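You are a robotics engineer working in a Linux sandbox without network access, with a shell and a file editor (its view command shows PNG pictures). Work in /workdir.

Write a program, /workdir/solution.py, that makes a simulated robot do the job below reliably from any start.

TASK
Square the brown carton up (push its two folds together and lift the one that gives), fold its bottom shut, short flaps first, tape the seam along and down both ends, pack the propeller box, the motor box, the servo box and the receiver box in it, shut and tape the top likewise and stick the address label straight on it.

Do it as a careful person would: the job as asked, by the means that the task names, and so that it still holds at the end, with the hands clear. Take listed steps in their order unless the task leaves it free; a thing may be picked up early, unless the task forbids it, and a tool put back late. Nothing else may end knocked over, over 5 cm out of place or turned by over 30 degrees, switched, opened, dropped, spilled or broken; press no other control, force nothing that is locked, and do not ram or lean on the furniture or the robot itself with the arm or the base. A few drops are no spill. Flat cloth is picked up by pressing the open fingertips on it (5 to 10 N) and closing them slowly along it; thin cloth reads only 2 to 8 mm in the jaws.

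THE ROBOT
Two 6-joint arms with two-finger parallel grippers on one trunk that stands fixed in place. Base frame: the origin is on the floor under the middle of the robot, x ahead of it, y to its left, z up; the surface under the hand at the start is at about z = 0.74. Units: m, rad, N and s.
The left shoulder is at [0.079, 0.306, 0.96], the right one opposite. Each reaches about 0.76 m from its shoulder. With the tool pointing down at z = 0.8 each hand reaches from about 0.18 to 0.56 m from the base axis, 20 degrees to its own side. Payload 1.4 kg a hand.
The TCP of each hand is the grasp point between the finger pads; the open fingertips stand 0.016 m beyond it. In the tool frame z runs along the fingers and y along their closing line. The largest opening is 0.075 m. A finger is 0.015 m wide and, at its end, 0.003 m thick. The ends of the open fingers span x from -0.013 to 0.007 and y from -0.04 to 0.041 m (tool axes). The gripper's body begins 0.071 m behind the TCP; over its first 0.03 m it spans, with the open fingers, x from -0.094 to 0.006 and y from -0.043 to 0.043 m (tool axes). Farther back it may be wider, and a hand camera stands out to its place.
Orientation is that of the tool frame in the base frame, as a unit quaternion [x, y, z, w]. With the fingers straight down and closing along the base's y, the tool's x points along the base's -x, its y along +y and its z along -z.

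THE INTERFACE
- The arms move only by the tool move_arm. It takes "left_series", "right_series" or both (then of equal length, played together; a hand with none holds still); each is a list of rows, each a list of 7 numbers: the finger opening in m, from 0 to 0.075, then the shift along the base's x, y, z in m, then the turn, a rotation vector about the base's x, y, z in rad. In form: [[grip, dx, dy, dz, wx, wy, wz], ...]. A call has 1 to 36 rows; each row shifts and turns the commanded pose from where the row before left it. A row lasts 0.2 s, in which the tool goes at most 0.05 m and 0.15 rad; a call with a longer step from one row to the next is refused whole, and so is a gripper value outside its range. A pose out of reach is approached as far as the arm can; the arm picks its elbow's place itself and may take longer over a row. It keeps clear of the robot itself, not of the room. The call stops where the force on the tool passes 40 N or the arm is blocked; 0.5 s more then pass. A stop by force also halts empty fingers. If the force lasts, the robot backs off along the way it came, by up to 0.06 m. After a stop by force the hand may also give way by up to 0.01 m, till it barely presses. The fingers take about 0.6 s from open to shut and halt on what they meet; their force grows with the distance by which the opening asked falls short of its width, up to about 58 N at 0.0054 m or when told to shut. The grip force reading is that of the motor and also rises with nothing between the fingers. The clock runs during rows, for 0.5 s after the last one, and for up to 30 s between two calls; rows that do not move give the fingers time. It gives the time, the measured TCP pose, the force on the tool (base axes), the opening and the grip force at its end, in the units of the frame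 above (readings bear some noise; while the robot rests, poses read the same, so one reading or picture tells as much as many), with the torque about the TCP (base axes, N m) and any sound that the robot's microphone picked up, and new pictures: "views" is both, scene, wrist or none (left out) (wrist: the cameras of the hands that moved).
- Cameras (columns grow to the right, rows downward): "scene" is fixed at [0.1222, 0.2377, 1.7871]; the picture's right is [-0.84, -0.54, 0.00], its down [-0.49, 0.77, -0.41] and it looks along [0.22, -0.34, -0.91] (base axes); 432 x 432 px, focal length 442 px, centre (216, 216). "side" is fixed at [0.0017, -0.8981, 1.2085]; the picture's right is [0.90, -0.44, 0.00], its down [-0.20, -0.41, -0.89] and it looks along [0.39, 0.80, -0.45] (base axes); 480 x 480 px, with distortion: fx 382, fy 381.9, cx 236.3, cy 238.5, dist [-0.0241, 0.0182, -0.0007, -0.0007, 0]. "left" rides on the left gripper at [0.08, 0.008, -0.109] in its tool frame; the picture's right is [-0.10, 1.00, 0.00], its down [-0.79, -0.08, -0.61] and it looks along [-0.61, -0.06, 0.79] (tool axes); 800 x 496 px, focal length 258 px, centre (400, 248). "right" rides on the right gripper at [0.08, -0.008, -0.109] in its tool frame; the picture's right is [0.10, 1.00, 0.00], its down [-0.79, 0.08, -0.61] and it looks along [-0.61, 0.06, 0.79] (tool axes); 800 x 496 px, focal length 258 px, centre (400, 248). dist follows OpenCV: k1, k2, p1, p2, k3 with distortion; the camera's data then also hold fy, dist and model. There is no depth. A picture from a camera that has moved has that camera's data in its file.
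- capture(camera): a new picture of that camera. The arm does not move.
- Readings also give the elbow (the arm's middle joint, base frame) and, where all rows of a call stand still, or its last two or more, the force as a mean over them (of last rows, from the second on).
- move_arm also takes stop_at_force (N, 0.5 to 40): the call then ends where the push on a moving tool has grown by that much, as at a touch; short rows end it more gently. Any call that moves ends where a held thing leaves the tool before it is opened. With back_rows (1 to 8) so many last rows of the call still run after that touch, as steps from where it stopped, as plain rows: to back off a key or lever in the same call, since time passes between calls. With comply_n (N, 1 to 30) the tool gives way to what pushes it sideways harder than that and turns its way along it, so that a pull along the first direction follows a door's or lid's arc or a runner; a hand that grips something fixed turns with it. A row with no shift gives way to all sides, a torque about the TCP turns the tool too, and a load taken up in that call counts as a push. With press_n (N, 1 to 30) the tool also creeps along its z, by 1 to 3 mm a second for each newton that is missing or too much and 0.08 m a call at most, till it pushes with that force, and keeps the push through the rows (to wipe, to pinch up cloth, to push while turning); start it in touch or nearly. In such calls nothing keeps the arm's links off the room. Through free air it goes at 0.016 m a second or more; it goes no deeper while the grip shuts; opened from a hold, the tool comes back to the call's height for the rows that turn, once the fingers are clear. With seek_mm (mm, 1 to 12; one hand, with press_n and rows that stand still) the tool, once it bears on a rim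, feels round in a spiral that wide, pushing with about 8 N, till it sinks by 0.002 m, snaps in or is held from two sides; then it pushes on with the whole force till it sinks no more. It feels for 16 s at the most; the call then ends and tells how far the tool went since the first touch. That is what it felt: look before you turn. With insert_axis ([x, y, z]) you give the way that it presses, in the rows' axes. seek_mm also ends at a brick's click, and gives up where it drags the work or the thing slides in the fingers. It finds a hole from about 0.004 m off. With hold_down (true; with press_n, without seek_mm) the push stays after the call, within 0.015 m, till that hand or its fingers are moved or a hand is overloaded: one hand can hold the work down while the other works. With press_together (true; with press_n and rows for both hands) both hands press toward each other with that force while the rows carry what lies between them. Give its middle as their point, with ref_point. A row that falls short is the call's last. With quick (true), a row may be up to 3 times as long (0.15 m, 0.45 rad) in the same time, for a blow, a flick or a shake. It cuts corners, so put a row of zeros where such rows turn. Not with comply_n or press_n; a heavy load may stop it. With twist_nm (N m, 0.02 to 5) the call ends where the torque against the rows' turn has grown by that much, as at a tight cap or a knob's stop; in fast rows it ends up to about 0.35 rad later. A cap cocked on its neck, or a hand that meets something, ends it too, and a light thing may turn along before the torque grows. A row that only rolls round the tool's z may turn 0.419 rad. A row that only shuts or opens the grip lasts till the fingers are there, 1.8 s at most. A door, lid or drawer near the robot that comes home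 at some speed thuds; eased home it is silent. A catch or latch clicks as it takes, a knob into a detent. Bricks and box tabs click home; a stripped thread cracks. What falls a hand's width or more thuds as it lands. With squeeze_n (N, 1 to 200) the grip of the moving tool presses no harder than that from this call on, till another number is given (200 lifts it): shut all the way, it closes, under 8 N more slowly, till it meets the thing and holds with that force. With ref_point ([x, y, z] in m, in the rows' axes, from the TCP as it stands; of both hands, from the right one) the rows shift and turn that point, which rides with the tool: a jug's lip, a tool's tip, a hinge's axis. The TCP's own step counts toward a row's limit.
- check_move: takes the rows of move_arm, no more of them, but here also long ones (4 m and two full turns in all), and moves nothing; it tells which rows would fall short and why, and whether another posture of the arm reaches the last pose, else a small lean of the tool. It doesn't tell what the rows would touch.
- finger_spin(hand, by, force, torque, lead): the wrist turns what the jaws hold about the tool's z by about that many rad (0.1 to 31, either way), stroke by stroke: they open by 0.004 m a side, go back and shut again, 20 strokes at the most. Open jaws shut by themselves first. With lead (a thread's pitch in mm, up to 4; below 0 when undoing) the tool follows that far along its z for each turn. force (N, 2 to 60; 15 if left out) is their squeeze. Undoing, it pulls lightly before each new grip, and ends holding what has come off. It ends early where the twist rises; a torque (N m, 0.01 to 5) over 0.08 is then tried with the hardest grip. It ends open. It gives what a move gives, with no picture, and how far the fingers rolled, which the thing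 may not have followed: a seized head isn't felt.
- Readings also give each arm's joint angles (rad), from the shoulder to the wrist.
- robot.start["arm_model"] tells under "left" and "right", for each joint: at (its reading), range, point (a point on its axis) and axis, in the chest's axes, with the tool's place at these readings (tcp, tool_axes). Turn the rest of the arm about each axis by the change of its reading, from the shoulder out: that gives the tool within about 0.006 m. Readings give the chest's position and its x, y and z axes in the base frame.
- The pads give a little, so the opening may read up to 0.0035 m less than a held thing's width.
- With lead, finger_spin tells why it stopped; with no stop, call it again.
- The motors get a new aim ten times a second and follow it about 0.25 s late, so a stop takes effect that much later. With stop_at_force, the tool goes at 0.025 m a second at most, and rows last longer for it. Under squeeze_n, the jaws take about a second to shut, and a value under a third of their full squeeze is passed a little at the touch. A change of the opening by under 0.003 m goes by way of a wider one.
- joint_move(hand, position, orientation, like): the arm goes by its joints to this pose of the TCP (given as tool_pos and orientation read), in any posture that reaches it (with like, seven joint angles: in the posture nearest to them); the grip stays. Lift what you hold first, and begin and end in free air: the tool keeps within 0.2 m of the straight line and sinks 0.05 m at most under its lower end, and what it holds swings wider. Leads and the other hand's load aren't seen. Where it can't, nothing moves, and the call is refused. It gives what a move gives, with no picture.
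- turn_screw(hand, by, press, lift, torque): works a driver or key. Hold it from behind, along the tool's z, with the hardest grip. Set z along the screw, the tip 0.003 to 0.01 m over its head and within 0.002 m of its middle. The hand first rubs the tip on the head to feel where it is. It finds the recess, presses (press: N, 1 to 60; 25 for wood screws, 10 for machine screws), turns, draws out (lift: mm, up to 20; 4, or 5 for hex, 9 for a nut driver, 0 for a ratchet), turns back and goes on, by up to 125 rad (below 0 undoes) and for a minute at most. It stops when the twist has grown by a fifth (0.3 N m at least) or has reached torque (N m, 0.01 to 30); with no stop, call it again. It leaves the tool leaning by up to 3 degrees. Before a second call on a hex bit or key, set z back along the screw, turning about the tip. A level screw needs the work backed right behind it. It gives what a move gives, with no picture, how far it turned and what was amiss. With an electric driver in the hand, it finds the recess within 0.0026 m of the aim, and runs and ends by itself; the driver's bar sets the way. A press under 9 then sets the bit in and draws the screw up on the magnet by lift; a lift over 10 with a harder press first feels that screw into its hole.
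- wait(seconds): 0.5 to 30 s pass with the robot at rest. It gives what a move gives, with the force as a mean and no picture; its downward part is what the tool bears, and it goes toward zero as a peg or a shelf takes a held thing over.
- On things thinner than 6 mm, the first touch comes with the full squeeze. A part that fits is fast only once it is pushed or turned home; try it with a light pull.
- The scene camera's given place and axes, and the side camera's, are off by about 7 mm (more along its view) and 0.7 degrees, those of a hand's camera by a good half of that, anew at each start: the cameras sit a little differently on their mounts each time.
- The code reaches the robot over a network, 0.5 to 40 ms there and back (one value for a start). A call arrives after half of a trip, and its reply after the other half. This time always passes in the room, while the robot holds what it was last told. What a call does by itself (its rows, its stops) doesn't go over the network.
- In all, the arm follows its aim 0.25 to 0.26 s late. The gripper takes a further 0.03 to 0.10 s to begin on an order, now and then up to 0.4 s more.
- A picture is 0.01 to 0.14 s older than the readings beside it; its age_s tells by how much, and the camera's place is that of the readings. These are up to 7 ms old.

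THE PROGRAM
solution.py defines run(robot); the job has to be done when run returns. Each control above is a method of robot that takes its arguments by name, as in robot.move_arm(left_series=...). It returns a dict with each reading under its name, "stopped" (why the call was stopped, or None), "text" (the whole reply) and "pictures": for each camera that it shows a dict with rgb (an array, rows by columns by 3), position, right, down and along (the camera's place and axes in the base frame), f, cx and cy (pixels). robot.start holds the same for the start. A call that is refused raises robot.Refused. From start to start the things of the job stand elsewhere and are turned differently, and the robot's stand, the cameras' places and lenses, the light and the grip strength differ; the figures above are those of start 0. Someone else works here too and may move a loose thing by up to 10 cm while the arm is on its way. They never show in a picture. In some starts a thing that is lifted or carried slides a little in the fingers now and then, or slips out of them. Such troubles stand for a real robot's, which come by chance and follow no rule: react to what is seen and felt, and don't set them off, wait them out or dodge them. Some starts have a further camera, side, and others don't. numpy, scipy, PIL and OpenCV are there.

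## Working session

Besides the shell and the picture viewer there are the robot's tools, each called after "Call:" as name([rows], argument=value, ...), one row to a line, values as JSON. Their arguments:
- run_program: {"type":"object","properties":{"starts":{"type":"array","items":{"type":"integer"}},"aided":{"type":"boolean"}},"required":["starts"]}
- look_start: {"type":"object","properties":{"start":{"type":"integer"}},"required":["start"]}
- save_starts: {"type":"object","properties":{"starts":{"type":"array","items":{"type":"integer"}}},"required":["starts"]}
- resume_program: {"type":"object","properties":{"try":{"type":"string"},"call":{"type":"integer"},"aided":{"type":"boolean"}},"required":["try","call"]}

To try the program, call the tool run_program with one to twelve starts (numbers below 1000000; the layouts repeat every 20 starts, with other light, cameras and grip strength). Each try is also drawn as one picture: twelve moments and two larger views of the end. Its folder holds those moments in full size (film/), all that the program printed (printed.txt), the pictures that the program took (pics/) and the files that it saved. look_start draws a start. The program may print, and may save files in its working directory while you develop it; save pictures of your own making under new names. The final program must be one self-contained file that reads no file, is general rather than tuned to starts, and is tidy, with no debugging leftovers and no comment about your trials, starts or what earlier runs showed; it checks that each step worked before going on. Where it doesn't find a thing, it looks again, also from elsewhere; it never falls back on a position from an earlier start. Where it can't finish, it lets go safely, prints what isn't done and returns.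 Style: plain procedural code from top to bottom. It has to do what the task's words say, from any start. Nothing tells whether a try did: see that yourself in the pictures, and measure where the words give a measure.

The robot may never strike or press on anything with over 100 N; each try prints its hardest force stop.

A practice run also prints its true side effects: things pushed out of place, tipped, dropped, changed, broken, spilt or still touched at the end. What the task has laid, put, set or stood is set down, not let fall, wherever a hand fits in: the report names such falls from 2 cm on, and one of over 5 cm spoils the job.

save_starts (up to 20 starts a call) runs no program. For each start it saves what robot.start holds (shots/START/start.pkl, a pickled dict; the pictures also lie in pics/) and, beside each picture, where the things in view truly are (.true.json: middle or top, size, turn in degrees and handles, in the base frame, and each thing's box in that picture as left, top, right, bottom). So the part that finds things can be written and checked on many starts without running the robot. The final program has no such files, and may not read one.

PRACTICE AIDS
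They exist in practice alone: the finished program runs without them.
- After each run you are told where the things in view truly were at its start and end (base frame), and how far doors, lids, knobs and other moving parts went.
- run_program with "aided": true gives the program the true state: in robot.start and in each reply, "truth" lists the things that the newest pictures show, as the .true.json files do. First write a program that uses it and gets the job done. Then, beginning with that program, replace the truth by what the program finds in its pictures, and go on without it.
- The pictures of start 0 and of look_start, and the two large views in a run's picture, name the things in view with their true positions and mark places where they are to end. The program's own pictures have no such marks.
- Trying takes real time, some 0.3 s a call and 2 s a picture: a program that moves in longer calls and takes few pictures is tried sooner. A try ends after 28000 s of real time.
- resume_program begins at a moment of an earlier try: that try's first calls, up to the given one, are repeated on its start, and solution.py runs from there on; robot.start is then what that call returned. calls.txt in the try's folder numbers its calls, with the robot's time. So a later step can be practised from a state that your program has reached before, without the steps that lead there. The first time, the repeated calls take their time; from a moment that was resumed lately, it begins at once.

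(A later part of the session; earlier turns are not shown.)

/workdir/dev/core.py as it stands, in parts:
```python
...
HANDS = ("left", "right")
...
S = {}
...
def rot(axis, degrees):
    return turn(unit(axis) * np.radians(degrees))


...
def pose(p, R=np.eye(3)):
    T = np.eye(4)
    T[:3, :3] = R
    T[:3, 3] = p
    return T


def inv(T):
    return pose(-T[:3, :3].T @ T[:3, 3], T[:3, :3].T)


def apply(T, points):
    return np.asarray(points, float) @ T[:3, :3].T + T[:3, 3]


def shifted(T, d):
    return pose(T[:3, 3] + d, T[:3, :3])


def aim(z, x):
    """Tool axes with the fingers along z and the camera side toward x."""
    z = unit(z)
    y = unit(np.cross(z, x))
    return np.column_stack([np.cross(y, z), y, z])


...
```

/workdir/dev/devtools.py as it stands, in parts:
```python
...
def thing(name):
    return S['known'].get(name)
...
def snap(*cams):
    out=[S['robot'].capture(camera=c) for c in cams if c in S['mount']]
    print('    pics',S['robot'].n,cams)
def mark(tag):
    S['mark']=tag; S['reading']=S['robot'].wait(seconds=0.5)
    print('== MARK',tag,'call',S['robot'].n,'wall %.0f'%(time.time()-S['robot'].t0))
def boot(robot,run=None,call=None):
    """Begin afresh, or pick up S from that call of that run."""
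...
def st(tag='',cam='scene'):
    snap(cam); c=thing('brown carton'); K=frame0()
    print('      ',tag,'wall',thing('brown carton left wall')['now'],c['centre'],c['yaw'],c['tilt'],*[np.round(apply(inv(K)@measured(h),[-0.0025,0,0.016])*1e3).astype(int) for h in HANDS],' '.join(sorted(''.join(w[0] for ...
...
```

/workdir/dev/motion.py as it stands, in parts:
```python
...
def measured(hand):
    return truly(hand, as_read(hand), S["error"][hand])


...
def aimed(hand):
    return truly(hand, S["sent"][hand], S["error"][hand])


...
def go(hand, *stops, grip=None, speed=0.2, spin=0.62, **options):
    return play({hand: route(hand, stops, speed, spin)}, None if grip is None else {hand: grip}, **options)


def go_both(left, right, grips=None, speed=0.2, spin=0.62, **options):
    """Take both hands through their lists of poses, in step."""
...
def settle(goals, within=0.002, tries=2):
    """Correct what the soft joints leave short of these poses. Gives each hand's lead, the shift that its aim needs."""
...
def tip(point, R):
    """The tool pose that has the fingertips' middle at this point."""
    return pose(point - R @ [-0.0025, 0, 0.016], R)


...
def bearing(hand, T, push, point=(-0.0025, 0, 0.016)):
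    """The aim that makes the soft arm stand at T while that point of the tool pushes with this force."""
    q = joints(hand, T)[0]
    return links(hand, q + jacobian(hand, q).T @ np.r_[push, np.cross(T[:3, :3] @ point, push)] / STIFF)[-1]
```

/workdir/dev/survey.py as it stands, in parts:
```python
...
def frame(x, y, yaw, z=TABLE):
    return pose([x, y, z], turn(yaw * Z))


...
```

```bash
cd /workdir; dev/L
```

```text
resumed; off by [array([-0.3,  0.1,  0.5]), array([0. , 0.1, 0. ])]
(0, 0.003, 16) [array([ -0.9, 208. ,  -2.2]), array([   0.6, -206. ,    2.3])]
[array([ -1. , 202. ,  -1.7]), array([   0.9, -200.9,    2.9])]
        wall 2.0 [0.401, -0.04, 0.748] -103.0 3 [ -1 201  -2] [  -2 -179   26] 
[array([ -0.5, 200.6,  -1.6]), array([  -1.9, -198.7,   14.4])]
       after wall 2.0 [0.402, -0.049, 0.749] -103.0 3 [  2 207  -3] [   2 -186   18] 
(0, 0.003, 22) [array([ -0.7, 198.4,  -2.4]), array([  -1.5, -216.7,    3. ])]
[array([ -0.6, 182.7,   0.8]), array([  -9.7, -202.9,    8.7])]
        wall 2.0 [0.394, -0.055, 0.753] -104.0 5 [ -1 183   1] [ -11 -183   32] 
[array([ -0.6, 182.7,   0.8]), array([ -11.9, -201.1,   19. ])]
       after wall 2.0 [0.397, -0.063, 0.75] -104.0 4 [  0 198  -3] [  -3 -197   21] 
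(0, 0.003, 28) [array([ -0.4, 182. ,  -2.5]), array([  -0.8, -226.8,    3.7])]
#70 t=107.1 L e=[ 13  49 -31] a=14.6 F=[ 1 -1 -1] g=0.0001 R e=[  2 -45 -31] a=16.7 F=[ 1 -1 -1] g=0.0452  STOP row 9 (right hand): the held thing left the tool
[array([  2.3, 171. ,   1. ]), array([  -3.7, -233.1,    0.7])]
        wall 2.0 [0.394, -0.081, 0.763] -105.0 9 [  2 157   5] [  -9 -183   48] LT=-2
[array([  1.6, 156.6,   4.8]), array([ -11.4, -198.6,   31.7])]
       after wall 2.0 [0.399, -0.093, 0.757] -104.0 7 [  2 181  -3] [   5 -203   32] LT=-1
#77 t=117.2 L e=[ 0  6 -1] a=1.7 F=[0 0 1] g=0.0001 R e=[21 74 50] a=30.2 F=[ 0 -2  2] g=0.0434  STOP row 2 (right hand): the arm was blocked
#78 t=118.1 L e=[2 1 0] a=0.7 F=[2 0 0] g=0.0001 R e=[ 8 32 18] a=12.1 F=[ 0 -2 -1] g=0.045  STOP row 2 (right hand): the held thing left the tool
(0.002, 0.003, 16) [array([  2. , 158.1,  -1.9]), array([  -0.4, -222.6,   17.8])]
[array([ -0.6, 162.7,  -2. ]), array([  -1.6, -206.9,   32.8])]
        wall 2.0 [0.402, -0.075, 0.762] -104.0 10 [ -1 163  -2] [   0 -188   57] LT=-1
[array([ -0.5, 162.6,  -2. ]), array([  -0.5, -206.3,   43.1])]
       after wall 2.0 [0.402, -0.076, 0.76] -104.0 9 [  0 169  -3] [   1 -195   46] LT=-1
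(0.002, 0.003, 22) [array([ -1.6, 171.1,  -1.4]), array([  -2.8, -225.7,    4.7])]
#90 t=133.1 L e=[  7  35 -22] a=9.7 F=[ 2  0 -1] g=0.0001 R e=[  7 -21  -9] a=7.3 F=[-1  1  2] g=0.0451  STOP row 12 (right hand): the held thing left the tool
[array([ -1. , 157.7,   5.8]), array([  -6. , -243.7,    0.7])]
        wall 2.0 [0.397, -0.081, 0.752] -107.0 5 [ -2 126  23] [ -15 -210   33] LT=-1
[array([ -1.7, 126.3,  23.4]), array([ -17.8, -225.5,   16.9])]
       after wall 2.0 [0.4, -0.073, 0.742] -106.0 0 [  0 168   4] [ -10 -239   12] LT=-1
(0, 0.007, 12) [array([ -0.8, 169.1,   2. ]), array([   0.4, -241. ,    7.3])]
[array([ -2.1, 162.4,   3.7]), array([  -0.6, -237.7,    8.8])]
        wall 2.0 [0.4, -0.072, 0.744] -106.0 1 [ -2 162   4] [  -1 -217   30] LT=-1
[array([ -2. , 161.9,   3.8]), array([  -0.8, -236.7,   18.2])]
       after wall 2.0 [0.402, -0.067, 0.742] -106.0 0 [  0 172   2] [   4 -228   20] LT=-1
(0, 0.007, 16) [array([ -0.6, 176.2,   2. ]), array([   0.3, -232.1,    7.1])]
[array([ -1.6, 165. ,   5.3]), array([  -5.1, -213.3,   14.4])]
        wall 2.0 [0.405, -0.044, 0.747] -107.0 2 [ -2 163   6] [  -5 -191   40] 
[array([ -1.6, 162.7,   6.5]), array([  -5.7, -209.1,   26.5])]
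       after wall 2.0 [0.408, -0.034, 0.742] -107.0 0 [  0 178   3] [   4 -218   20] 
(0, 0.007, 22) [array([ -1.3, 207.2,   3.1]), array([  -0.5, -200.6,    7.9])]
[array([ -3.2, 187.1,   8.5]), array([  -7.6, -150.1,   33.3])]
        wall 2.0 [0.411, -0.013, 0.742] -107.0 0 [ -3 187   9] [  -6 -134   60] 
[array([ -3.1, 186.7,   8.7]), array([  -8. , -149.4,   44. ])]
       after wall 2.0 [0.414, -0.001, 0.742] -107.0 0 [ -1 212   3] [   2 -187   20] 
```

```bash
cd /workdir; cat > solution.py <<'EOF'
import sys; sys.path.insert(0,'/workdir/dev')
from devtools import *
from survey import *
def run(robot):
    boot(robot,'008',43); K=frame(*S['place']); c,a=K[:3,0],K[:3,1]; S['robot'].quiet=True
    lean=lambda d: rot(c,d)@aim(-Z,-c)
    RL=lean(-32); g=0.0
    P=lambda y,z:apply(K,[0,y,z])
    outer=np.array([-0.0025,-g/2,0.016]); inner=np.array([-0.0025,g/2,0.016]); mid=np.array([-0.0025,0,0.016])
    at=lambda p,R,q: pose(p-R@q,R)
    H=lambda: [np.round(apply(inv(K)@measured(h),q)*1e3,1) for h,q in zip(HANDS,(mid,outer))]
    zl,zr=-0.0026,0.0002
    for hl,hr,F in ((0,0.008,10),(0,0.008,15),(0,0.008,20),(0.002,0.008,15),(0,0.006,20),(0,0.004,20),(0,0.004,27),(0.002,0.006,20),(0.002,0.004,27),(0,0.010,20)):
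        y0=apply(inv(K),thing('brown carton')['centre'])[1]-0.085
        G={'left':tip(P(y0+0.211,zl+hl),RL),'right':at(P(y0-0.211,zr+hr),lean(30),outer)}
        go_both([G['left']],[G['right']],speed=0.05); settle(G,0.0008,3)
        G={'left':shifted(G['left'],-0.003*a),'right':shifted(G['right'],0.003*a)}
        go_both([shifted(aimed('left'),-0.006*a)],[shifted(aimed('right'),0.006*a)],speed=0.03); print((hl,hr,F),H())
        lead={h:aimed(h)[:3,3]-G[h][:3,3] for h in HANDS}
        def both(up,F):
            return bearing('left',shifted(G['left'],lead['left']),-F*a-2*Z),bearing('right',shifted(G['right'],lead['right']+up*Z),F*a,outer)
        go_both(*zip(*[both(*p) for p in ((0,4),(0,F))]),speed=0.05,spin=0.2); print(H())
        go_both(*zip(*[both(*p) for p in ((0.012,F),)]),speed=0.03,spin=0.2); st()
        opened=thing('brown carton left wall')['now']>3
        go_both(*zip(*[both(*p) for p in ((0.006,10),(-0.002,8),(-0.002,0))]),speed=0.05,spin=0.2)
        go_both([shifted(aimed('left'),0.015*a)],[shifted(aimed('right'),-0.015*a)],speed=0.05); st('after')
EOF
```

```text
(no output)
```

Call:
resume_program(try="008_start2", call=43, aided=true)

```text
start 2: the program ran to its end; ended at 180 s after 109 calls; force stops 0; side effects: parcel back is still touched; parcel label feed is still touched; picture: runs/019_start2/film.png
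truly, at the start (base frame, m): brown carton middle [0.401, -0.038, 0.742], turned -103.0 degrees; propeller box middle [0.577, -0.165, 0.757], turned -105.0 degrees; brown carton inside top [0.357, -0.029, 0.828], turned -103.0 degrees; motor box middle [0.305, 0.18, 0.76], turned 82.0 degrees; servo box middle [0.456, 0.267, 0.758], turned -66.0 degrees; receiver box middle [0.465, 0.155, 0.753], turned 115.0 degrees; address label middle [0.581, 0.193, 0.815], turned -103.0 degrees; brown carton back bottom flap middle [0.272, -0.184, 0.752], turned to 0.0 degrees (shut 90.0, open 0.0); brown carton back wall middle [0.364, -0.204, 0.752], turned to 178.0 degrees (shut 90.0, open 0.0); brown carton front bottom flap middle [0.309, -0.018, 0.742], turned to 0.0 degrees (shut 90.0, open 0.0); brown carton right bottom flap middle [0.268, -0.219, 0.745], turned to -0.0 degrees (shut 90.0, open 0.0); brown carton left bottom flap middle [0.321, 0.016, 0.749], turned to 0.0 degrees (shut 90.0, open 0.0); brown carton right wall middle [0.356, -0.239, 0.745], turned to 2.0 degrees (shut 90.0, open 0.0); brown carton left wall middle [0.409, -0.004, 0.749], turned to 2.0 degrees (shut 90.0, open 0.0); brown carton back top flap middle [0.455, -0.225, 0.752], turned to 0.0 degrees (shut 90.0, open 0.0); brown carton front top flap middle [0.493, -0.059, 0.742], turned to 0.0 degrees (shut 90.0, open 0.0)
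truly, at the end (base frame, m): brown carton middle [0.404, -0.042, 0.742], turned -103.0 degrees; propeller box middle [0.577, -0.165, 0.757], turned -105.0 degrees; brown carton inside top [0.36, -0.033, 0.829], turned -103.0 degrees; motor box middle [0.305, 0.18, 0.76], turned 82.0 degrees; servo box middle [0.456, 0.267, 0.758], turned -66.0 degrees; receiver box middle [0.469, 0.17, 0.753], turned 116.0 degrees; address label middle [0.581, 0.193, 0.815], turned -103.0 degrees; brown carton right wall middle [0.359, -0.243, 0.745], turned to 2.0 degrees (shut 90.0, open 0.0); brown carton back wall middle [0.367, -0.208, 0.752], turned to 178.0 degrees (shut 90.0, open 0.0); brown carton right bottom flap middle [0.271, -0.223, 0.745], turned to 0.0 degrees (shut 90.0, open 0.0); brown carton left wall middle [0.411, -0.008, 0.749], turned to 2.0 degrees (shut 90.0, open 0.0); brown carton back bottom flap middle [0.275, -0.188, 0.752], turned to 0.0 degrees (shut 90.0, open 0.0); red tape gun middle [0.34, -0.461, 0.769], turned -3.0 degrees; brown carton back top flap middle [0.458, -0.229, 0.752], turned to 0.0 degrees (shut 90.0, open 0.0); brown carton left top flap middle [0.499, -0.028, 0.749], turned to 0.0 degrees (shut 90.0, open 0.0); brown carton left bottom flap middle [0.324, 0.012, 0.749], turned to 0.0 degrees (shut 90.0, open 0.0)
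truly, parts that move: brown carton back bottom flap turns from 90 (shut) to 0 (open) degrees: 0 at the start, 0 to 0 on the way, 0 at the end; brown carton back wall turns from 90 (shut) to 0 (open) degrees: 178 at the start, 174.1 to 178 on the way, 178 at the end; brown carton front bottom flap turns from 90 (shut) to 0 (open) degrees: 0 at the start, 0 to 0 on the way, 0 at the end; brown carton right bottom flap turns from 90 (shut) to 0 (open) degrees: -0 at the start, -0 to -0 on the way, 0 at the end; brown carton left bottom flap turns from 90 (shut) to 0 (open) degrees: 0 at the start, 0 to 0 on the way, 0 at the end; brown carton right wall turns from 90 (shut) to 0 (open) degrees: 2 at the start, 2 to 5.9 on the way, 2 at the end; brown carton left wall turns from 90 (shut) to 0 (open) degrees: 2 at the start, 2 to 5.9 on the way, 2 at the end; brown carton back top flap turns from 90 (shut) to 0 (open) degrees: 0 at the start, 0 to 0 on the way, 0 at the end
```

```bash
cd /workdir; dev/L
```

```text
resumed; off by [array([-0.3,  0.1,  0.5]), array([0. , 0.1, 0. ])]
(0, 0.008, 10) [array([ -0.4, 208.4,  -2.4]), array([  -1.8, -206.6,    7.6])]
[array([  0.1, 205. ,  -1.9]), array([  -4.2, -204.9,    8.3])]
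        wall 2.0 [0.402, -0.037, 0.745] -103.0 1 [  0 205  -2] [  -3 -205   19] 
       after wall 2.0 [0.401, -0.037, 0.742] -103.0 0 [  2 218  -3] [   1 -220    8] 
(0, 0.008, 15) [array([ -1.2, 209.1,  -2.5]), array([   0.3, -205.6,    7.9])]
[array([ -1.4, 205. ,  -1.9]), array([  -1.2, -202. ,    8.6])]
        wall 5.7 [0.402, -0.035, 0.742] -103.0 0 [ -1 205  -2] [   0 -201   19] 
       after wall 2.0 [0.402, -0.036, 0.742] -103.0 0 [  0 220  -3] [   3 -217    8] 
(0, 0.008, 20) [array([ -0.4, 211.9,  -2.6]), array([   0.6, -203.2,    8.3])]
[array([ -0.8, 206.6,  -1.8]), array([  -2.4, -197.9,    9.5])]
        wall 5.9 [0.402, -0.033, 0.742] -103.0 0 [ -1 206  -2] [   0 -198   21] 
       after wall 2.0 [0.402, -0.033, 0.742] -102.0 0 [  1 221  -3] [   4 -216    8] 
(0.002, 0.008, 15) [array([ -4. , 214.4,  -1.8]), array([   0.9, -200.5,    8.5])]
[array([ -4.2, 210.4,  -1.5]), array([  -0.1, -196.8,    9. ])]
        wall 5.6 [0.403, -0.03, 0.742] -102.0 0 [ -4 210  -1] [   0 -196   20] 
       after wall 2.0 [0.403, -0.03, 0.742] -102.0 0 [  1 228  -2] [   4 -213    8] 
(0, 0.006, 20) [array([ -1.1, 216.1,  -2.5]), array([   1.8, -198.5,    4.4])]
[array([ -1.7, 210.4,  -1.4]), array([   1.5, -193.4,    5.2])]
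        wall 5.7 [0.404, -0.028, 0.742] -102.0 0 [ -2 210  -1] [   1 -193   16] 
       after wall 2.0 [0.404, -0.029, 0.742] -102.0 0 [  1 226  -3] [   4 -210    5] 
(0, 0.004, 20) [array([ -1.3, 218.5,  -2.2]), array([   0.8, -196.2,    4.4])]
[array([ -1.1, 212.8,  -1.4]), array([   0.8, -191.2,    6.1])]
        wall 5.4 [0.405, -0.026, 0.742] -102.0 0 [ -1 213  -1] [   1 -191   16] 
       after wall 2.0 [0.405, -0.026, 0.742] -102.0 0 [  0 228  -3] [   4 -207    4] 
(0, 0.004, 27) [array([ -1. , 221.9,  -2.5]), array([   0.3, -192.3,    4.2])]
[array([ -1.6, 214.1,  -1.2]), array([  -0.5, -186.7,    6.8])]
        wall 5.9 [0.406, -0.023, 0.742] -102.0 0 [ -2 214  -1] [   0 -186   18] 
       after wall 2.0 [0.406, -0.023, 0.742] -102.0 0 [  0 230  -3] [   4 -205    4] 
(0.002, 0.006, 20) [array([ -0.5, 223.9,  -0.8]), array([   0.3, -190.5,    5. ])]
[array([ -1.3, 218.5,  -0.3]), array([   3. , -185.5,    7.2])]
        wall 5.0 [0.407, -0.021, 0.742] -102.0 0 [ -1 218   0] [   3 -185   17] 
       after wall 2.0 [0.406, -0.021, 0.742] -102.0 0 [  0 236  -3] [   4 -202    5] 
(0.002, 0.004, 27) [array([ -0.9, 225.7,  -0.1]), array([  -2.1, -188.3,    2.6])]
[array([ -0.8, 217.9,   1.3]), array([  -5. , -182.6,    4.4])]
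        wall 5.5 [0.407, -0.019, 0.742] -103.0 0 [ -1 218   1] [  -5 -182   15] 
       after wall 2.0 [0.408, -0.019, 0.742] -103.0 0 [ -1 239   0] [   2 -200    3] 
(0, 0.01, 20) [array([  0.7, 227. ,  -2.6]), array([  -1.7, -184.4,   10.9])]
[array([  0.4, 182.7,  18.2]), array([  -6.3, -141.9,   36.4])]
        wall 2.0 [0.404, -0.042, 0.742] -103.0 0 [  1 182  18] [  -7 -141   48] 
       after wall 2.0 [0.404, -0.042, 0.742] -103.0 0 [  4 234  -3] [   1 -194   12] 
```

```bash
cd /workdir; cat > solution.py <<'EOF'
import sys; sys.path.insert(0,'/workdir/dev')
from devtools import *
from survey import *
def run(robot):
    boot(robot,'008',43); K=frame(*S['place']); c,a=K[:3,0],K[:3,1]; S['robot'].quiet=True
    lean=lambda d: rot(c,d)@aim(-Z,-c)
    RL=lean(-32); g=0.045
    P=lambda y,z:apply(K,[0,y,z])
    outer=np.array([-0.0025,-g/2,0.016]); inner=np.array([-0.0025,g/2,0.016]); mid=np.array([-0.0025,0,0.016])
    at=lambda p,R,q: pose(p-R@q,R)
    H=lambda: [np.round(apply(inv(K)@measured(h),q)*1e3,1) for h,q in zip(HANDS,(mid,outer))]
    go('right',shifted(aimed('right'),0.05*Z)); go('right',at(P(-0.216,0.03),lean(30),outer),grip=g)
    zl,zr=-0.0026,0.0002
    tests=((0,0.0075,18),(0,0.0055,24),(0,0.004,26),(0,0.0065,24))
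    for hl,hr,F in tests:
        y0=apply(inv(K),thing('brown carton')['centre'])[1]-0.085
        G={'left':tip(P(y0+0.209,zl+hl),RL),'right':at(P(y0-0.213,zr+hr),lean(30),outer)}
        go_both([G['left']],[G['right']],speed=0.05); settle(G,0.0008,3)
        G={'left':shifted(G['left'],-0.002*a),'right':shifted(G['right'],0.005*a)}
        go_both([shifted(aimed('left'),-0.006*a)],[shifted(aimed('right'),0.007*a)],speed=0.03); print((hl,hr,F),H())
        lead={h:aimed(h)[:3,3]-G[h][:3,3] for h in HANDS}
        def both(up,F):
            return bearing('left',shifted(G['left'],lead['left']),-F*a-2*Z),bearing('right',shifted(G['right'],lead['right']+up*Z),F*a,outer)
        go_both(*zip(*[both(*p) for p in ((0,4),(0,F))]),speed=0.05,spin=0.2); print(H())
        go_both(*zip(*[both(*p) for p in ((0.012,F),)]),speed=0.03,spin=0.2); st()
        opened=thing('brown carton left wall')['now']>3
        if (hl,hr,F)==tests[-1]: break
        go_both(*zip(*[both(*p) for p in ((0.006,10),(-0.002,8),(-0.002,0))]),speed=0.05,spin=0.2)
        go_both([shifted(aimed('left'),0.007*a)],[shifted(aimed('right'),-0.025*a)],speed=0.05); st('after')
    if not opened: return
    S['robot'].quiet=False
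    def both(d,F):
        s=np.interp(d,[14,70],[0,0.1+y0])-y0; lam=np.interp(d,[30,80],[30,40]); e=np.interp(d,[45,90],[0.002,0.026])
        t=np.radians(d); sl=np.radians(max(d,90-lam))
        p=P(-0.037-s-0.17*np.cos(t)+e*np.cos(sl),0.003+0.17*np.sin(t)-e*np.sin(sl))
        return bearing('left',tip(P(0.207-s,zl+0.002*(d>14)),RL),-F*a-2*Z*(d<15)),bearing('right',at(p,lean(lam),outer),F*a+1*Z,outer)
    for seq in ([(8,20),(12,12),(20,7),(30,4)],[(45,3),(60,2)],[(75,2),(90,1)]):
        go_both(*zip(*[both(*p) for p in seq]),speed=0.05,spin=0.2); st(seq[-1]); print(H()); snap('side')
    s=0.1
    def top(d,F,up=0):
        t=np.radians(d); lam=(180-d)/2-5
        return bearing('right',at(P(-0.035-s-0.17*np.cos(t)+np.interp(d,[90,150],[0.033,0.031]),0.007+0.17*np.sin(t)+up),lean(lam),inner),-F*Z,inner)
    go('right',top(90,8),speed=0.04); st('pressed'); snap('side')
    go('left',tip(P(0.235-s,0.02),RL),tip(P(0.27-s,0.1),RL),tip(P(0.33,0.2),lean(-10)),speed=0.1); st('left away'); mark('held')
    for most in (120,140,150):
        go('right',*[top(d,np.interp(d,[100,130],[8,3])) for d in np.linspace(90,most,7)],speed=0.08); st(('bent',most)); snap('side')
        go('right',*[top(d,np.interp(d,[100,130],[8,3])) for d in np.linspace(most,90,7)],speed=0.08); st('back')
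    go('right',top(90,0),top(90,0,0.05),speed=0.05); st('free'); snap('side'); mark('free')
EOF
```

```text
(no output)
```

Call:
resume_program(try="008_start2", call=43, aided=true)

```text
start 2: the program ran to its end; ended at 155 s after 76 calls; force stops 1, the hardest at 40 N; side effects: none; picture: runs/020_start2/film.png
truly, at the start (base frame, m): brown carton middle [0.401, -0.038, 0.742], turned -103.0 degrees; propeller box middle [0.577, -0.165, 0.757], turned -105.0 degrees; brown carton inside top [0.357, -0.029, 0.828], turned -103.0 degrees; motor box middle [0.305, 0.18, 0.76], turned 82.0 degrees; servo box middle [0.456, 0.267, 0.758], turned -66.0 degrees; receiver box middle [0.465, 0.155, 0.753], turned 115.0 degrees; address label middle [0.581, 0.193, 0.815], turned -103.0 degrees; brown carton back bottom flap middle [0.272, -0.184, 0.752], turned to 0.0 degrees (shut 90.0, open 0.0); brown carton back wall middle [0.364, -0.204, 0.752], turned to 178.0 degrees (shut 90.0, open 0.0); brown carton front bottom flap middle [0.309, -0.018, 0.742], turned to 0.0 degrees (shut 90.0, open 0.0); brown carton right bottom flap middle [0.268, -0.219, 0.745], turned to -0.0 degrees (shut 90.0, open 0.0); brown carton left bottom flap middle [0.321, 0.016, 0.749], turned to 0.0 degrees (shut 90.0, open 0.0); brown carton right wall middle [0.356, -0.239, 0.745], turned to 2.0 degrees (shut 90.0, open 0.0); brown carton left wall middle [0.409, -0.004, 0.749], turned to 2.0 degrees (shut 90.0, open 0.0); brown carton back top flap middle [0.455, -0.225, 0.752], turned to 0.0 degrees (shut 90.0, open 0.0); brown carton front top flap middle [0.493, -0.059, 0.742], turned to 0.0 degrees (shut 90.0, open 0.0)
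truly, at the end (base frame, m): brown carton middle [0.417, -0.008, 0.742], turned -103.0 degrees; propeller box middle [0.577, -0.165, 0.757], turned -105.0 degrees; brown carton inside top [0.373, 0.002, 0.829], turned -103.0 degrees; motor box middle [0.305, 0.18, 0.76], turned 82.0 degrees; servo box middle [0.456, 0.267, 0.758], turned -66.0 degrees; receiver box middle [0.465, 0.155, 0.753], turned 115.0 degrees; address label middle [0.581, 0.193, 0.815], turned -103.0 degrees; brown carton back wall middle [0.38, -0.171, 0.777], turned to 169.5 degrees (shut 90.0, open 0.0); brown carton right wall middle [0.372, -0.207, 0.757], turned to 10.5 degrees (shut 90.0, open 0.0); brown carton back bottom flap middle [0.288, -0.15, 0.777], turned to 0.0 degrees (shut 90.0, open 0.0); brown carton right bottom flap middle [0.284, -0.187, 0.757], turned to -0.2 degrees (shut 90.0, open 0.0); brown carton back top flap middle [0.471, -0.192, 0.777], turned to 0.0 degrees (shut 90.0, open 0.0); brown carton right top flap middle [0.459, -0.227, 0.757], turned to -0.2 degrees (shut 90.0, open 0.0); label feeder middle [0.607, 0.187, 0.777], turned -103.0 degrees; brown carton left wall middle [0.425, 0.028, 0.761], turned to 10.5 degrees (shut 90.0, open 0.0); brown carton left bottom flap middle [0.337, 0.048, 0.761], turned to 0.4 degrees (shut 90.0, open 0.0)
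truly, parts that move: brown carton back bottom flap turns from 90 (shut) to 0 (open) degrees: 0 at the start, 0 to 0 on the way, 0 at the end; brown carton back wall turns from 90 (shut) to 0 (open) degrees: 178 at the start, 129.8 to 178 on the way, 169.5 at the end; brown carton front bottom flap turns from 90 (shut) to 0 (open) degrees: 0 at the start, 0 to 0 on the way, -0 at the end; brown carton right bottom flap turns from 90 (shut) to 0 (open) degrees: -0 at the start, -0.2 to -0 on the way, -0.2 at the end; brown carton left bottom flap turns from 90 (shut) to 0 (open) degrees: 0 at the start, 0 to 0.4 on the way, 0.4 at the end; brown carton right wall turns from 90 (shut) to 0 (open) degrees: 2 at the start, 2 to 50.2 on the way, 10.5 at the end; brown carton left wall turns from 90 (shut) to 0 (open) degrees: 2 at the start, 2 to 50.2 on the way, 10.5 at the end; brown carton back top flap turns from 90 (shut) to 0 (open) degrees: 0 at the start, 0 to 0 on the way, 0 at the end
```

```bash
cd /workdir; dev/L; python3 dev/mont.py L 4 320 side:100,80,420,400
```

```text
resumed; off by [array([-0.3,  0.1,  0.5]), array([0. , 0.1, 0. ])]
(0, 0.0075, 18) [array([ -0.2, 206.5,  -2.5]), array([   1.7, -206.8,    6.9])]
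[array([ -0.7, 200.6,  -1.7]), array([  -2.2, -202.2,    7.1])]
        wall 4.7 [0.401, -0.038, 0.742] -103.0 0 [ -1 200  -2] [  -1 -183   28] 
       after wall 2.0 [0.401, -0.039, 0.742] -103.0 0 [  1 209  -3] [   3 -210   16] 
(0, 0.0055, 24) [array([ -0.1, 206.5,  -2.4]), array([   0.2, -207.7,    5.4])]
[array([ -0.7, 200.1,  -1.4]), array([  -1.9, -200.1,    8.1])]
        wall 5.8 [0.401, -0.038, 0.742] -102.0 0 [ -1 200  -1] [  -1 -180   30] 
       after wall 2.0 [0.401, -0.038, 0.742] -102.0 0 [  0 210  -3] [   4 -210   16] 
(0, 0.004, 26) [array([ -0.6, 209.3,  -2.8]), array([   0.8, -205.3,    3.8])]
[array([ -1.3, 201.9,  -1.4]), array([  -1. , -196.8,    8.1])]
        wall 5.7 [0.402, -0.035, 0.742] -102.0 0 [ -1 201  -1] [   0 -178   29] 
       after wall 2.0 [0.402, -0.036, 0.742] -102.0 0 [  0 212  -3] [   5 -209   14] 
(0, 0.0065, 24) [array([ -0.3, 211.5,  -2.7]), array([  -0.5, -202.4,    8. ])]
[array([ -0.7, 204.5,  -1.7]), array([  -3.7, -194.7,   10.9])]
        wall 6.1 [0.402, -0.032, 0.742] -102.0 0 [ -1 204  -2] [  -3 -175   33] 
#86 t=123.9 L e=[ 3 17 -6] a=4.2 F=[-1 10  6] g=0.0001 R e=[  1 -11  -7] a=3.5 F=[-1 -4 -2] g=0.0454 
       (30, 4) wall 7.8 [0.403, -0.052, 0.759] -102.0 8 [  0 189  -2] [   2 -191   96] 
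[array([  0. , 189. ,  -2.3]), array([   1.6, -210.6,   84.7])]
#89 t=126.0 L e=[ 8 41 -5] a=9.5 F=[ 6 26 22] g=0.0001 R e=[ -1 -21 -12] a=6.6 F=[-3 -8  1] g=0.0457 
       (60, 2) wall 7.8 [0.402, -0.07, 0.774] -102.0 16 [  0 164  -4] [   2 -197  146] 
[array([ -0.5, 164.1,  -4.2]), array([   2.6, -216.3,  134. ])]
#92 t=127.2 L e=[14 58 -2] a=11.2 F=[4 4 7] g=0.0001 R e=[-14 -71 -14] a=9.4 F=[ 0 -2  0] g=0.0449  STOP row 3 (left hand): passed its limit at 40 N (the readings are from after the stop)
       (90, 1) wall 26.8 [0.4, -0.077, 0.76] -103.0 9 [  1 167  -3] [   1 -191  149] 
[array([  1.2, 166.6,  -2.7]), array([   1.2, -210.2,  137.5])]
#95 t=129.5 R e=[-10 -26  -6] a=8.3 F=[ -1 -19  20] g=0.0456 
       pressed wall 50.2 [0.399, -0.078, 0.742] -103.0 0 [  2 167  -3] [  -1 -161  141] 
#98 t=133.6 L e=[ 1 -8  0] a=1.8 F=[-1 -1  0] g=0.0001  {'heard': 'thud'}
       left away wall 10.5 [0.417, -0.008, 0.742] -103.0 0 [  3 322 200] [   2 -135  147] 
#100 t=134.6 
== MARK held call 100 wall 69
#101 t=136.6 R e=[-4  0  0] a=1.7 F=[-3 -1  0] g=0.0448 
       ('bent', 120) wall 10.5 [0.417, -0.008, 0.742] -103.0 0 [  1 323 199] [ -4 -46 139] 
#104 t=138.7 R e=[ 2 -4 -2] a=1.8 F=[0 0 1] g=0.0448 
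       back wall 10.5 [0.417, -0.008, 0.742] -103.0 0 [  1 323 199] [   6 -135  147] 
#106 t=141.9 R e=[-3 -1  1] a=1.4 F=[-3 -2  0] g=0.0448 
       ('bent', 140) wall 10.5 [0.417, -0.008, 0.742] -103.0 0 [  0 324 199] [ -4   0 108] 
#109 t=145.1 R e=[ 1 -3 -2] a=1.7 F=[-1  1  0] g=0.0448 
       back wall 10.5 [0.417, -0.008, 0.742] -103.0 0 [  0 324 199] [   5 -135  146] 
#111 t=148.3 R e=[-2 -1  0] a=1.4 F=[-3 -1  1] g=0.0448 
       ('bent', 150) wall 10.5 [0.417, -0.008, 0.742] -103.0 0 [  0 324 199] [-2 17 85] 
#114 t=151.6 R e=[ 1 -4 -2] a=1.6 F=[0 0 1] g=0.0448 
       back wall 10.5 [0.417, -0.008, 0.742] -103.0 0 [  0 324 199] [   5 -135  147] 
#116 t=153.6 R e=[ 0 -4 -5] a=1.6 F=[ 0  0 -2] g=0.0448 
       free wall 10.5 [0.417, -0.008, 0.742] -103.0 0 [  0 324 199] [   1 -123  207] 
#119 t=154.8 
== MARK free call 119 wall 88
(1280, 640)
```

View /workdir/tmp/m.png

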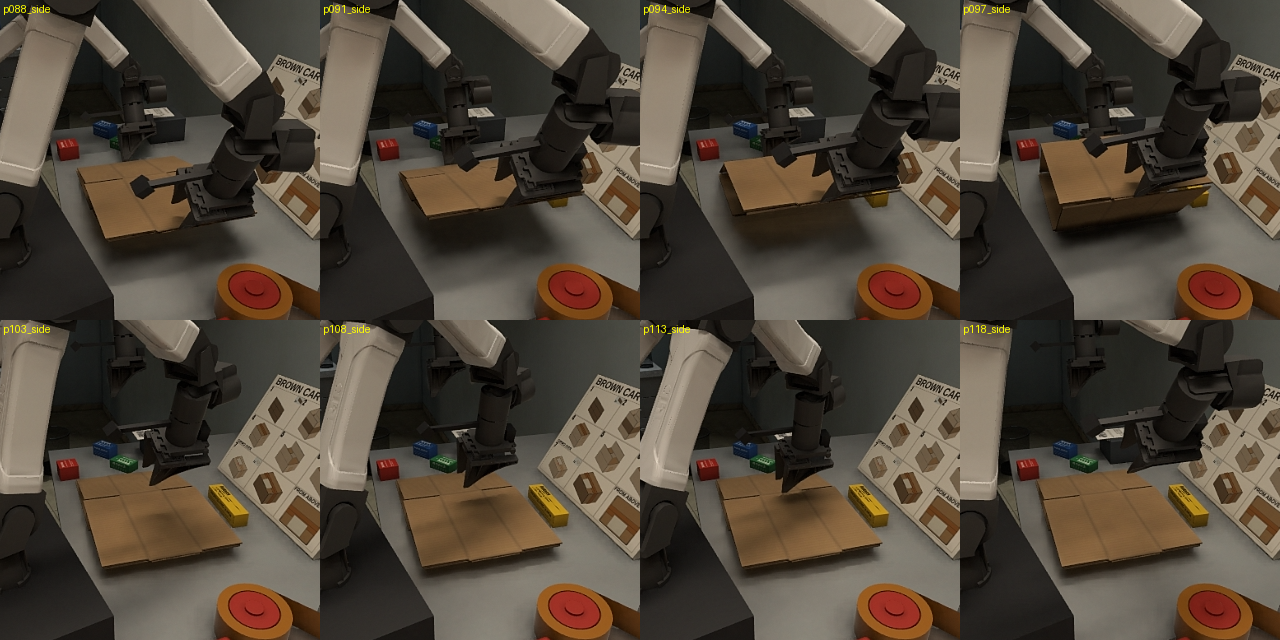

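```bash
cd /workdir; python3 - <<'EOF'
s=open('solution.py').read()
s=s.replace("tests=((0,0.0075,18),(0,0.0055,24),(0,0.004,26),(0,0.0065,24))","tests=((0,0.0055,24),)")
i=s.index("    def both(d,F):\n        s=np"); j=s.index("    s=0.1\n")
s=s[:i]+"""    def both(d,F,s=0,up=0):
        s=s*(0.1+y0)-y0; lam=np.interp(d,[30,80],[30,40]); e=np.interp(d,[45,90],[0.002,0.026])
        t=np.radians(d); sl=np.radians(max(d,90-lam))
        p=P(-0.037-s-0.17*np.cos(t)+e*np.cos(sl),0.003+up+0.17*np.sin(t)-e*np.sin(sl))
        return bearing('left',tip(P(0.207-s,zl+up),RL),-F*a-2*Z*(up==0)),bearing('right',at(p,lean(lam),outer),F*a+1*Z,outer)
    for seq in ([(8,20),(12,16),(20,12),(30,9)],[(45,6),(60,4)],[(62,4,0,0.012),(70,3,0.5,0.012),(80,2,1,0.012)],[(90,2,1,0.004)]):
        go_both(*zip(*[both(*p) for p in seq]),speed=0.06,spin=0.2); st(seq[-1]); print(H()); snap('side')
"""+s[j:]
s=s.replace("st('left away'); mark('held')","st('left away'); mark('held')\n    if thing('brown carton left wall')['now']<70: return")
open('solution.py','w').write(s)
EOF
```

```text
(no output)
```

Call:
resume_program(try="008_start2", call=43, aided=true)

```text
start 2: the program ran to its end; ended at 126 s after 47 calls; force stops 1, the hardest at 42 N; side effects: none; picture: runs/021_start2/film.png
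truly, at the start (base frame, m): brown carton middle [0.401, -0.038, 0.742], turned -103.0 degrees; propeller box middle [0.577, -0.165, 0.757], turned -105.0 degrees; brown carton inside top [0.357, -0.029, 0.828], turned -103.0 degrees; motor box middle [0.305, 0.18, 0.76], turned 82.0 degrees; servo box middle [0.456, 0.267, 0.758], turned -66.0 degrees; receiver box middle [0.465, 0.155, 0.753], turned 115.0 degrees; address label middle [0.581, 0.193, 0.815], turned -103.0 degrees; brown carton back bottom flap middle [0.272, -0.184, 0.752], turned to 0.0 degrees (shut 90.0, open 0.0); brown carton back wall middle [0.364, -0.204, 0.752], turned to 178.0 degrees (shut 90.0, open 0.0); brown carton front bottom flap middle [0.309, -0.018, 0.742], turned to 0.0 degrees (shut 90.0, open 0.0); brown carton right bottom flap middle [0.268, -0.219, 0.745], turned to -0.0 degrees (shut 90.0, open 0.0); brown carton left bottom flap middle [0.321, 0.016, 0.749], turned to 0.0 degrees (shut 90.0, open 0.0); brown carton right wall middle [0.356, -0.239, 0.745], turned to 2.0 degrees (shut 90.0, open 0.0); brown carton left wall middle [0.409, -0.004, 0.749], turned to 2.0 degrees (shut 90.0, open 0.0); brown carton back top flap middle [0.455, -0.225, 0.752], turned to 0.0 degrees (shut 90.0, open 0.0); brown carton front top flap middle [0.493, -0.059, 0.742], turned to 0.0 degrees (shut 90.0, open 0.0)
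truly, at the end (base frame, m): brown carton middle [0.384, -0.152, 0.742], turned -103.0 degrees; propeller box middle [0.577, -0.165, 0.757], turned -105.0 degrees; brown carton inside top [0.341, -0.142, 0.828], turned -103.0 degrees; motor box middle [0.305, 0.18, 0.76], turned 82.0 degrees; servo box middle [0.456, 0.267, 0.758], turned -66.0 degrees; receiver box middle [0.465, 0.155, 0.753], turned 115.0 degrees; address label middle [0.581, 0.193, 0.815], turned -103.0 degrees; brown carton back wall middle [0.384, -0.155, 0.915], turned to 91.0 degrees (shut 90.0, open 0.0); brown carton right wall middle [0.356, -0.272, 0.829], turned to 89.0 degrees (shut 90.0, open 0.0); brown carton back bottom flap middle [0.292, -0.133, 0.915], turned to 0.0 degrees (shut 90.0, open 0.0); brown carton back top flap middle [0.475, -0.176, 0.915], turned to 0.0 degrees (shut 90.0, open 0.0); brown carton right bottom flap middle [0.268, -0.251, 0.828], turned to -0.0 degrees (shut 90.0, open 0.0); brown carton right top flap middle [0.443, -0.292, 0.828], turned to -0.0 degrees (shut 90.0, open 0.0); label feeder middle [0.607, 0.187, 0.777], turned -103.0 degrees; brown carton front bottom flap middle [0.293, -0.13, 0.742], turned to 0.6 degrees (shut 90.0, open 0.0); brown carton left wall middle [0.412, -0.035, 0.829], turned to 89.0 degrees (shut 90.0, open 0.0)
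truly, parts that move: brown carton back bottom flap turns from 90 (shut) to 0 (open) degrees: 0 at the start, 0 to 0 on the way, 0 at the end; brown carton back wall turns from 90 (shut) to 0 (open) degrees: 178 at the start, 45 to 178 on the way, 91 at the end; brown carton front bottom flap turns from 90 (shut) to 0 (open) degrees: 0 at the start, 0 to 0.6 on the way, 0.6 at the end; brown carton right bottom flap turns from 90 (shut) to 0 (open) degrees: -0 at the start, -0 to -0 on the way, -0 at the end; brown carton left bottom flap turns from 90 (shut) to 0 (open) degrees: 0 at the start, 0 to 0 on the way, 0 at the end; brown carton right wall turns from 90 (shut) to 0 (open) degrees: 2 at the start, 2 to 135 on the way, 89 at the end; brown carton left wall turns from 90 (shut) to 0 (open) degrees: 2 at the start, 2 to 135 on the way, 89 at the end; brown carton back top flap turns from 90 (shut) to 0 (open) degrees: 0 at the start, 0 to 0 on the way, 0 at the end
```

```bash
cd /workdir; dev/L; python3 dev/mont.py L 5 320 side:100,80,420,400
```

```text
resumed; off by [array([-0.3,  0.1,  0.5]), array([0. , 0.1, 0. ])]
(0, 0.0055, 24) [array([ -0.9, 207.4,  -2.7]), array([  -1.3, -205.7,    4.6])]
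[array([ -0.8, 199.3,  -1.3]), array([  -3.6, -200.2,    6.4])]
        wall 5.4 [0.402, -0.039, 0.742] -103.0 0 [  0 199  -1] [  -2 -181   28] 
#54 t=90.5 L e=[ 4 15 -7] a=4.4 F=[2 8 3] g=0.0001 R e=[ -2 -21 -14] a=7.1 F=[ -1 -10   2] g=0.0456 
       (30, 9) wall 30.0 [0.402, -0.039, 0.742] -102.0 0 [  0 204  -2] [   1 -163   96] 
[array([  0.3, 204.3,  -2.2]), array([   0.9, -182.6,   84.8])]
#57 t=92.9 L e=[ 2  6 -1] a=1.4 F=[-2  4  2] g=0.0001 R e=[ -3 -16  -4] a=5.2 F=[ -1 -13  15] g=0.0453 
       (60, 4) wall 58.9 [0.402, -0.038, 0.742] -102.0 0 [  0 207  -2] [   1 -106  156] 
[array([  0.5, 206.5,  -2.5]), array([   0.9, -124.7,  143.9])]
#60 t=96.0 L e=[-1 11 -4] a=2.7 F=[-3  6  0] g=0.0001 R e=[-1  0  3] a=1.2 F=[-3  0  4] g=0.0452 
       (80, 2, 1, 0.012) wall 84.2 [0.378, -0.129, 0.747] -102.0 3 [ -3 112   7] [  -2 -141  183] 
[array([ -2.8, 112.3,   7.4]), array([  -2.7, -158. ,  168.5])]
#63 t=97.2 L e=[ 0  8 -3] a=2.4 F=[-3  3 -1] g=0.0001 R e=[-2 -2  0] a=0.7 F=[ 0 -2  2] g=0.0451 
       (90, 2, 1, 0.004) wall 89.5 [0.379, -0.133, 0.749] -102.0 1 [ -1 110   1] [  -2 -118  170] 
[array([ -0.9, 110. ,   0.7]), array([  -2.3, -134.6,  155. ])]
#66 t=98.6 R e=[-3  8 10] a=3.9 F=[-1 -1  9] g=0.0455 
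       pressed wall 90.2 [0.379, -0.133, 0.744] -102.0 1 [ -1 110   1] [  -2 -123  159] 
#69 t=102.7 L e=[ 2 -3 -1] a=1.4 F=[-4  1 -2] g=0.0001 
       left away wall 89.1 [0.379, -0.133, 0.742] -102.0 0 [  3 328 199] [  -1 -123  158] 
#71 t=103.8 
== MARK held call 71 wall 32
#72 t=105.7 R e=[0 4 4] a=2.7 F=[-2  0  3] g=0.0448 
       ('bent', 120) wall 120.1 [0.379, -0.13, 0.742] -102.0 0 [  1 329 200] [ -2 -40 142] 
#75 t=107.8 R e=[-1  9  9] a=4.4 F=[0 0 7] g=0.0449 
       back wall 120.1 [0.382, -0.138, 0.742] -103.0 0 [  1 329 200] [   0 -122  158] 
#77 t=111.2 R e=[-2  2 10] a=2.8 F=[ -1 -10  19] g=0.0447 
       ('bent', 140) wall 135.0 [0.384, -0.125, 0.742] -103.0 0 [  1 329 200] [ -3   3 117] 
#80 t=114.5 R e=[ 0 10  9] a=4.1 F=[0 1 7] g=0.0453 
       back wall 135.0 [0.384, -0.135, 0.742] -103.0 0 [  1 329 200] [   1 -121  158] 
#82 t=118.7 R e=[-4 11 34] a=7.8 F=[ 0 -4  9] g=0.0445  STOP row 13 (right hand): passed its limit at 42 N (the readings are from after the stop)
       ('bent', 150) wall 135.0 [0.389, -0.097, 0.742] -104.0 0 [  1 328 200] [ -7  30 119] 
#85 t=122.4 R e=[0 7 7] a=3.2 F=[-1  2  6] g=0.0453 
       back wall 135.0 [0.384, -0.152, 0.742] -103.0 0 [  1 328 200] [   1 -124  156] 
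#87 t=124.4 R e=[-1 -3 -5] a=1.5 F=[ 0  0 -2] g=0.0448 
       free wall 90.2 [0.384, -0.152, 0.742] -103.0 0 [  1 329 200] [  -1 -123  207] 
#90 t=125.6 
== MARK free call 90 wall 61
(1600, 640)
```

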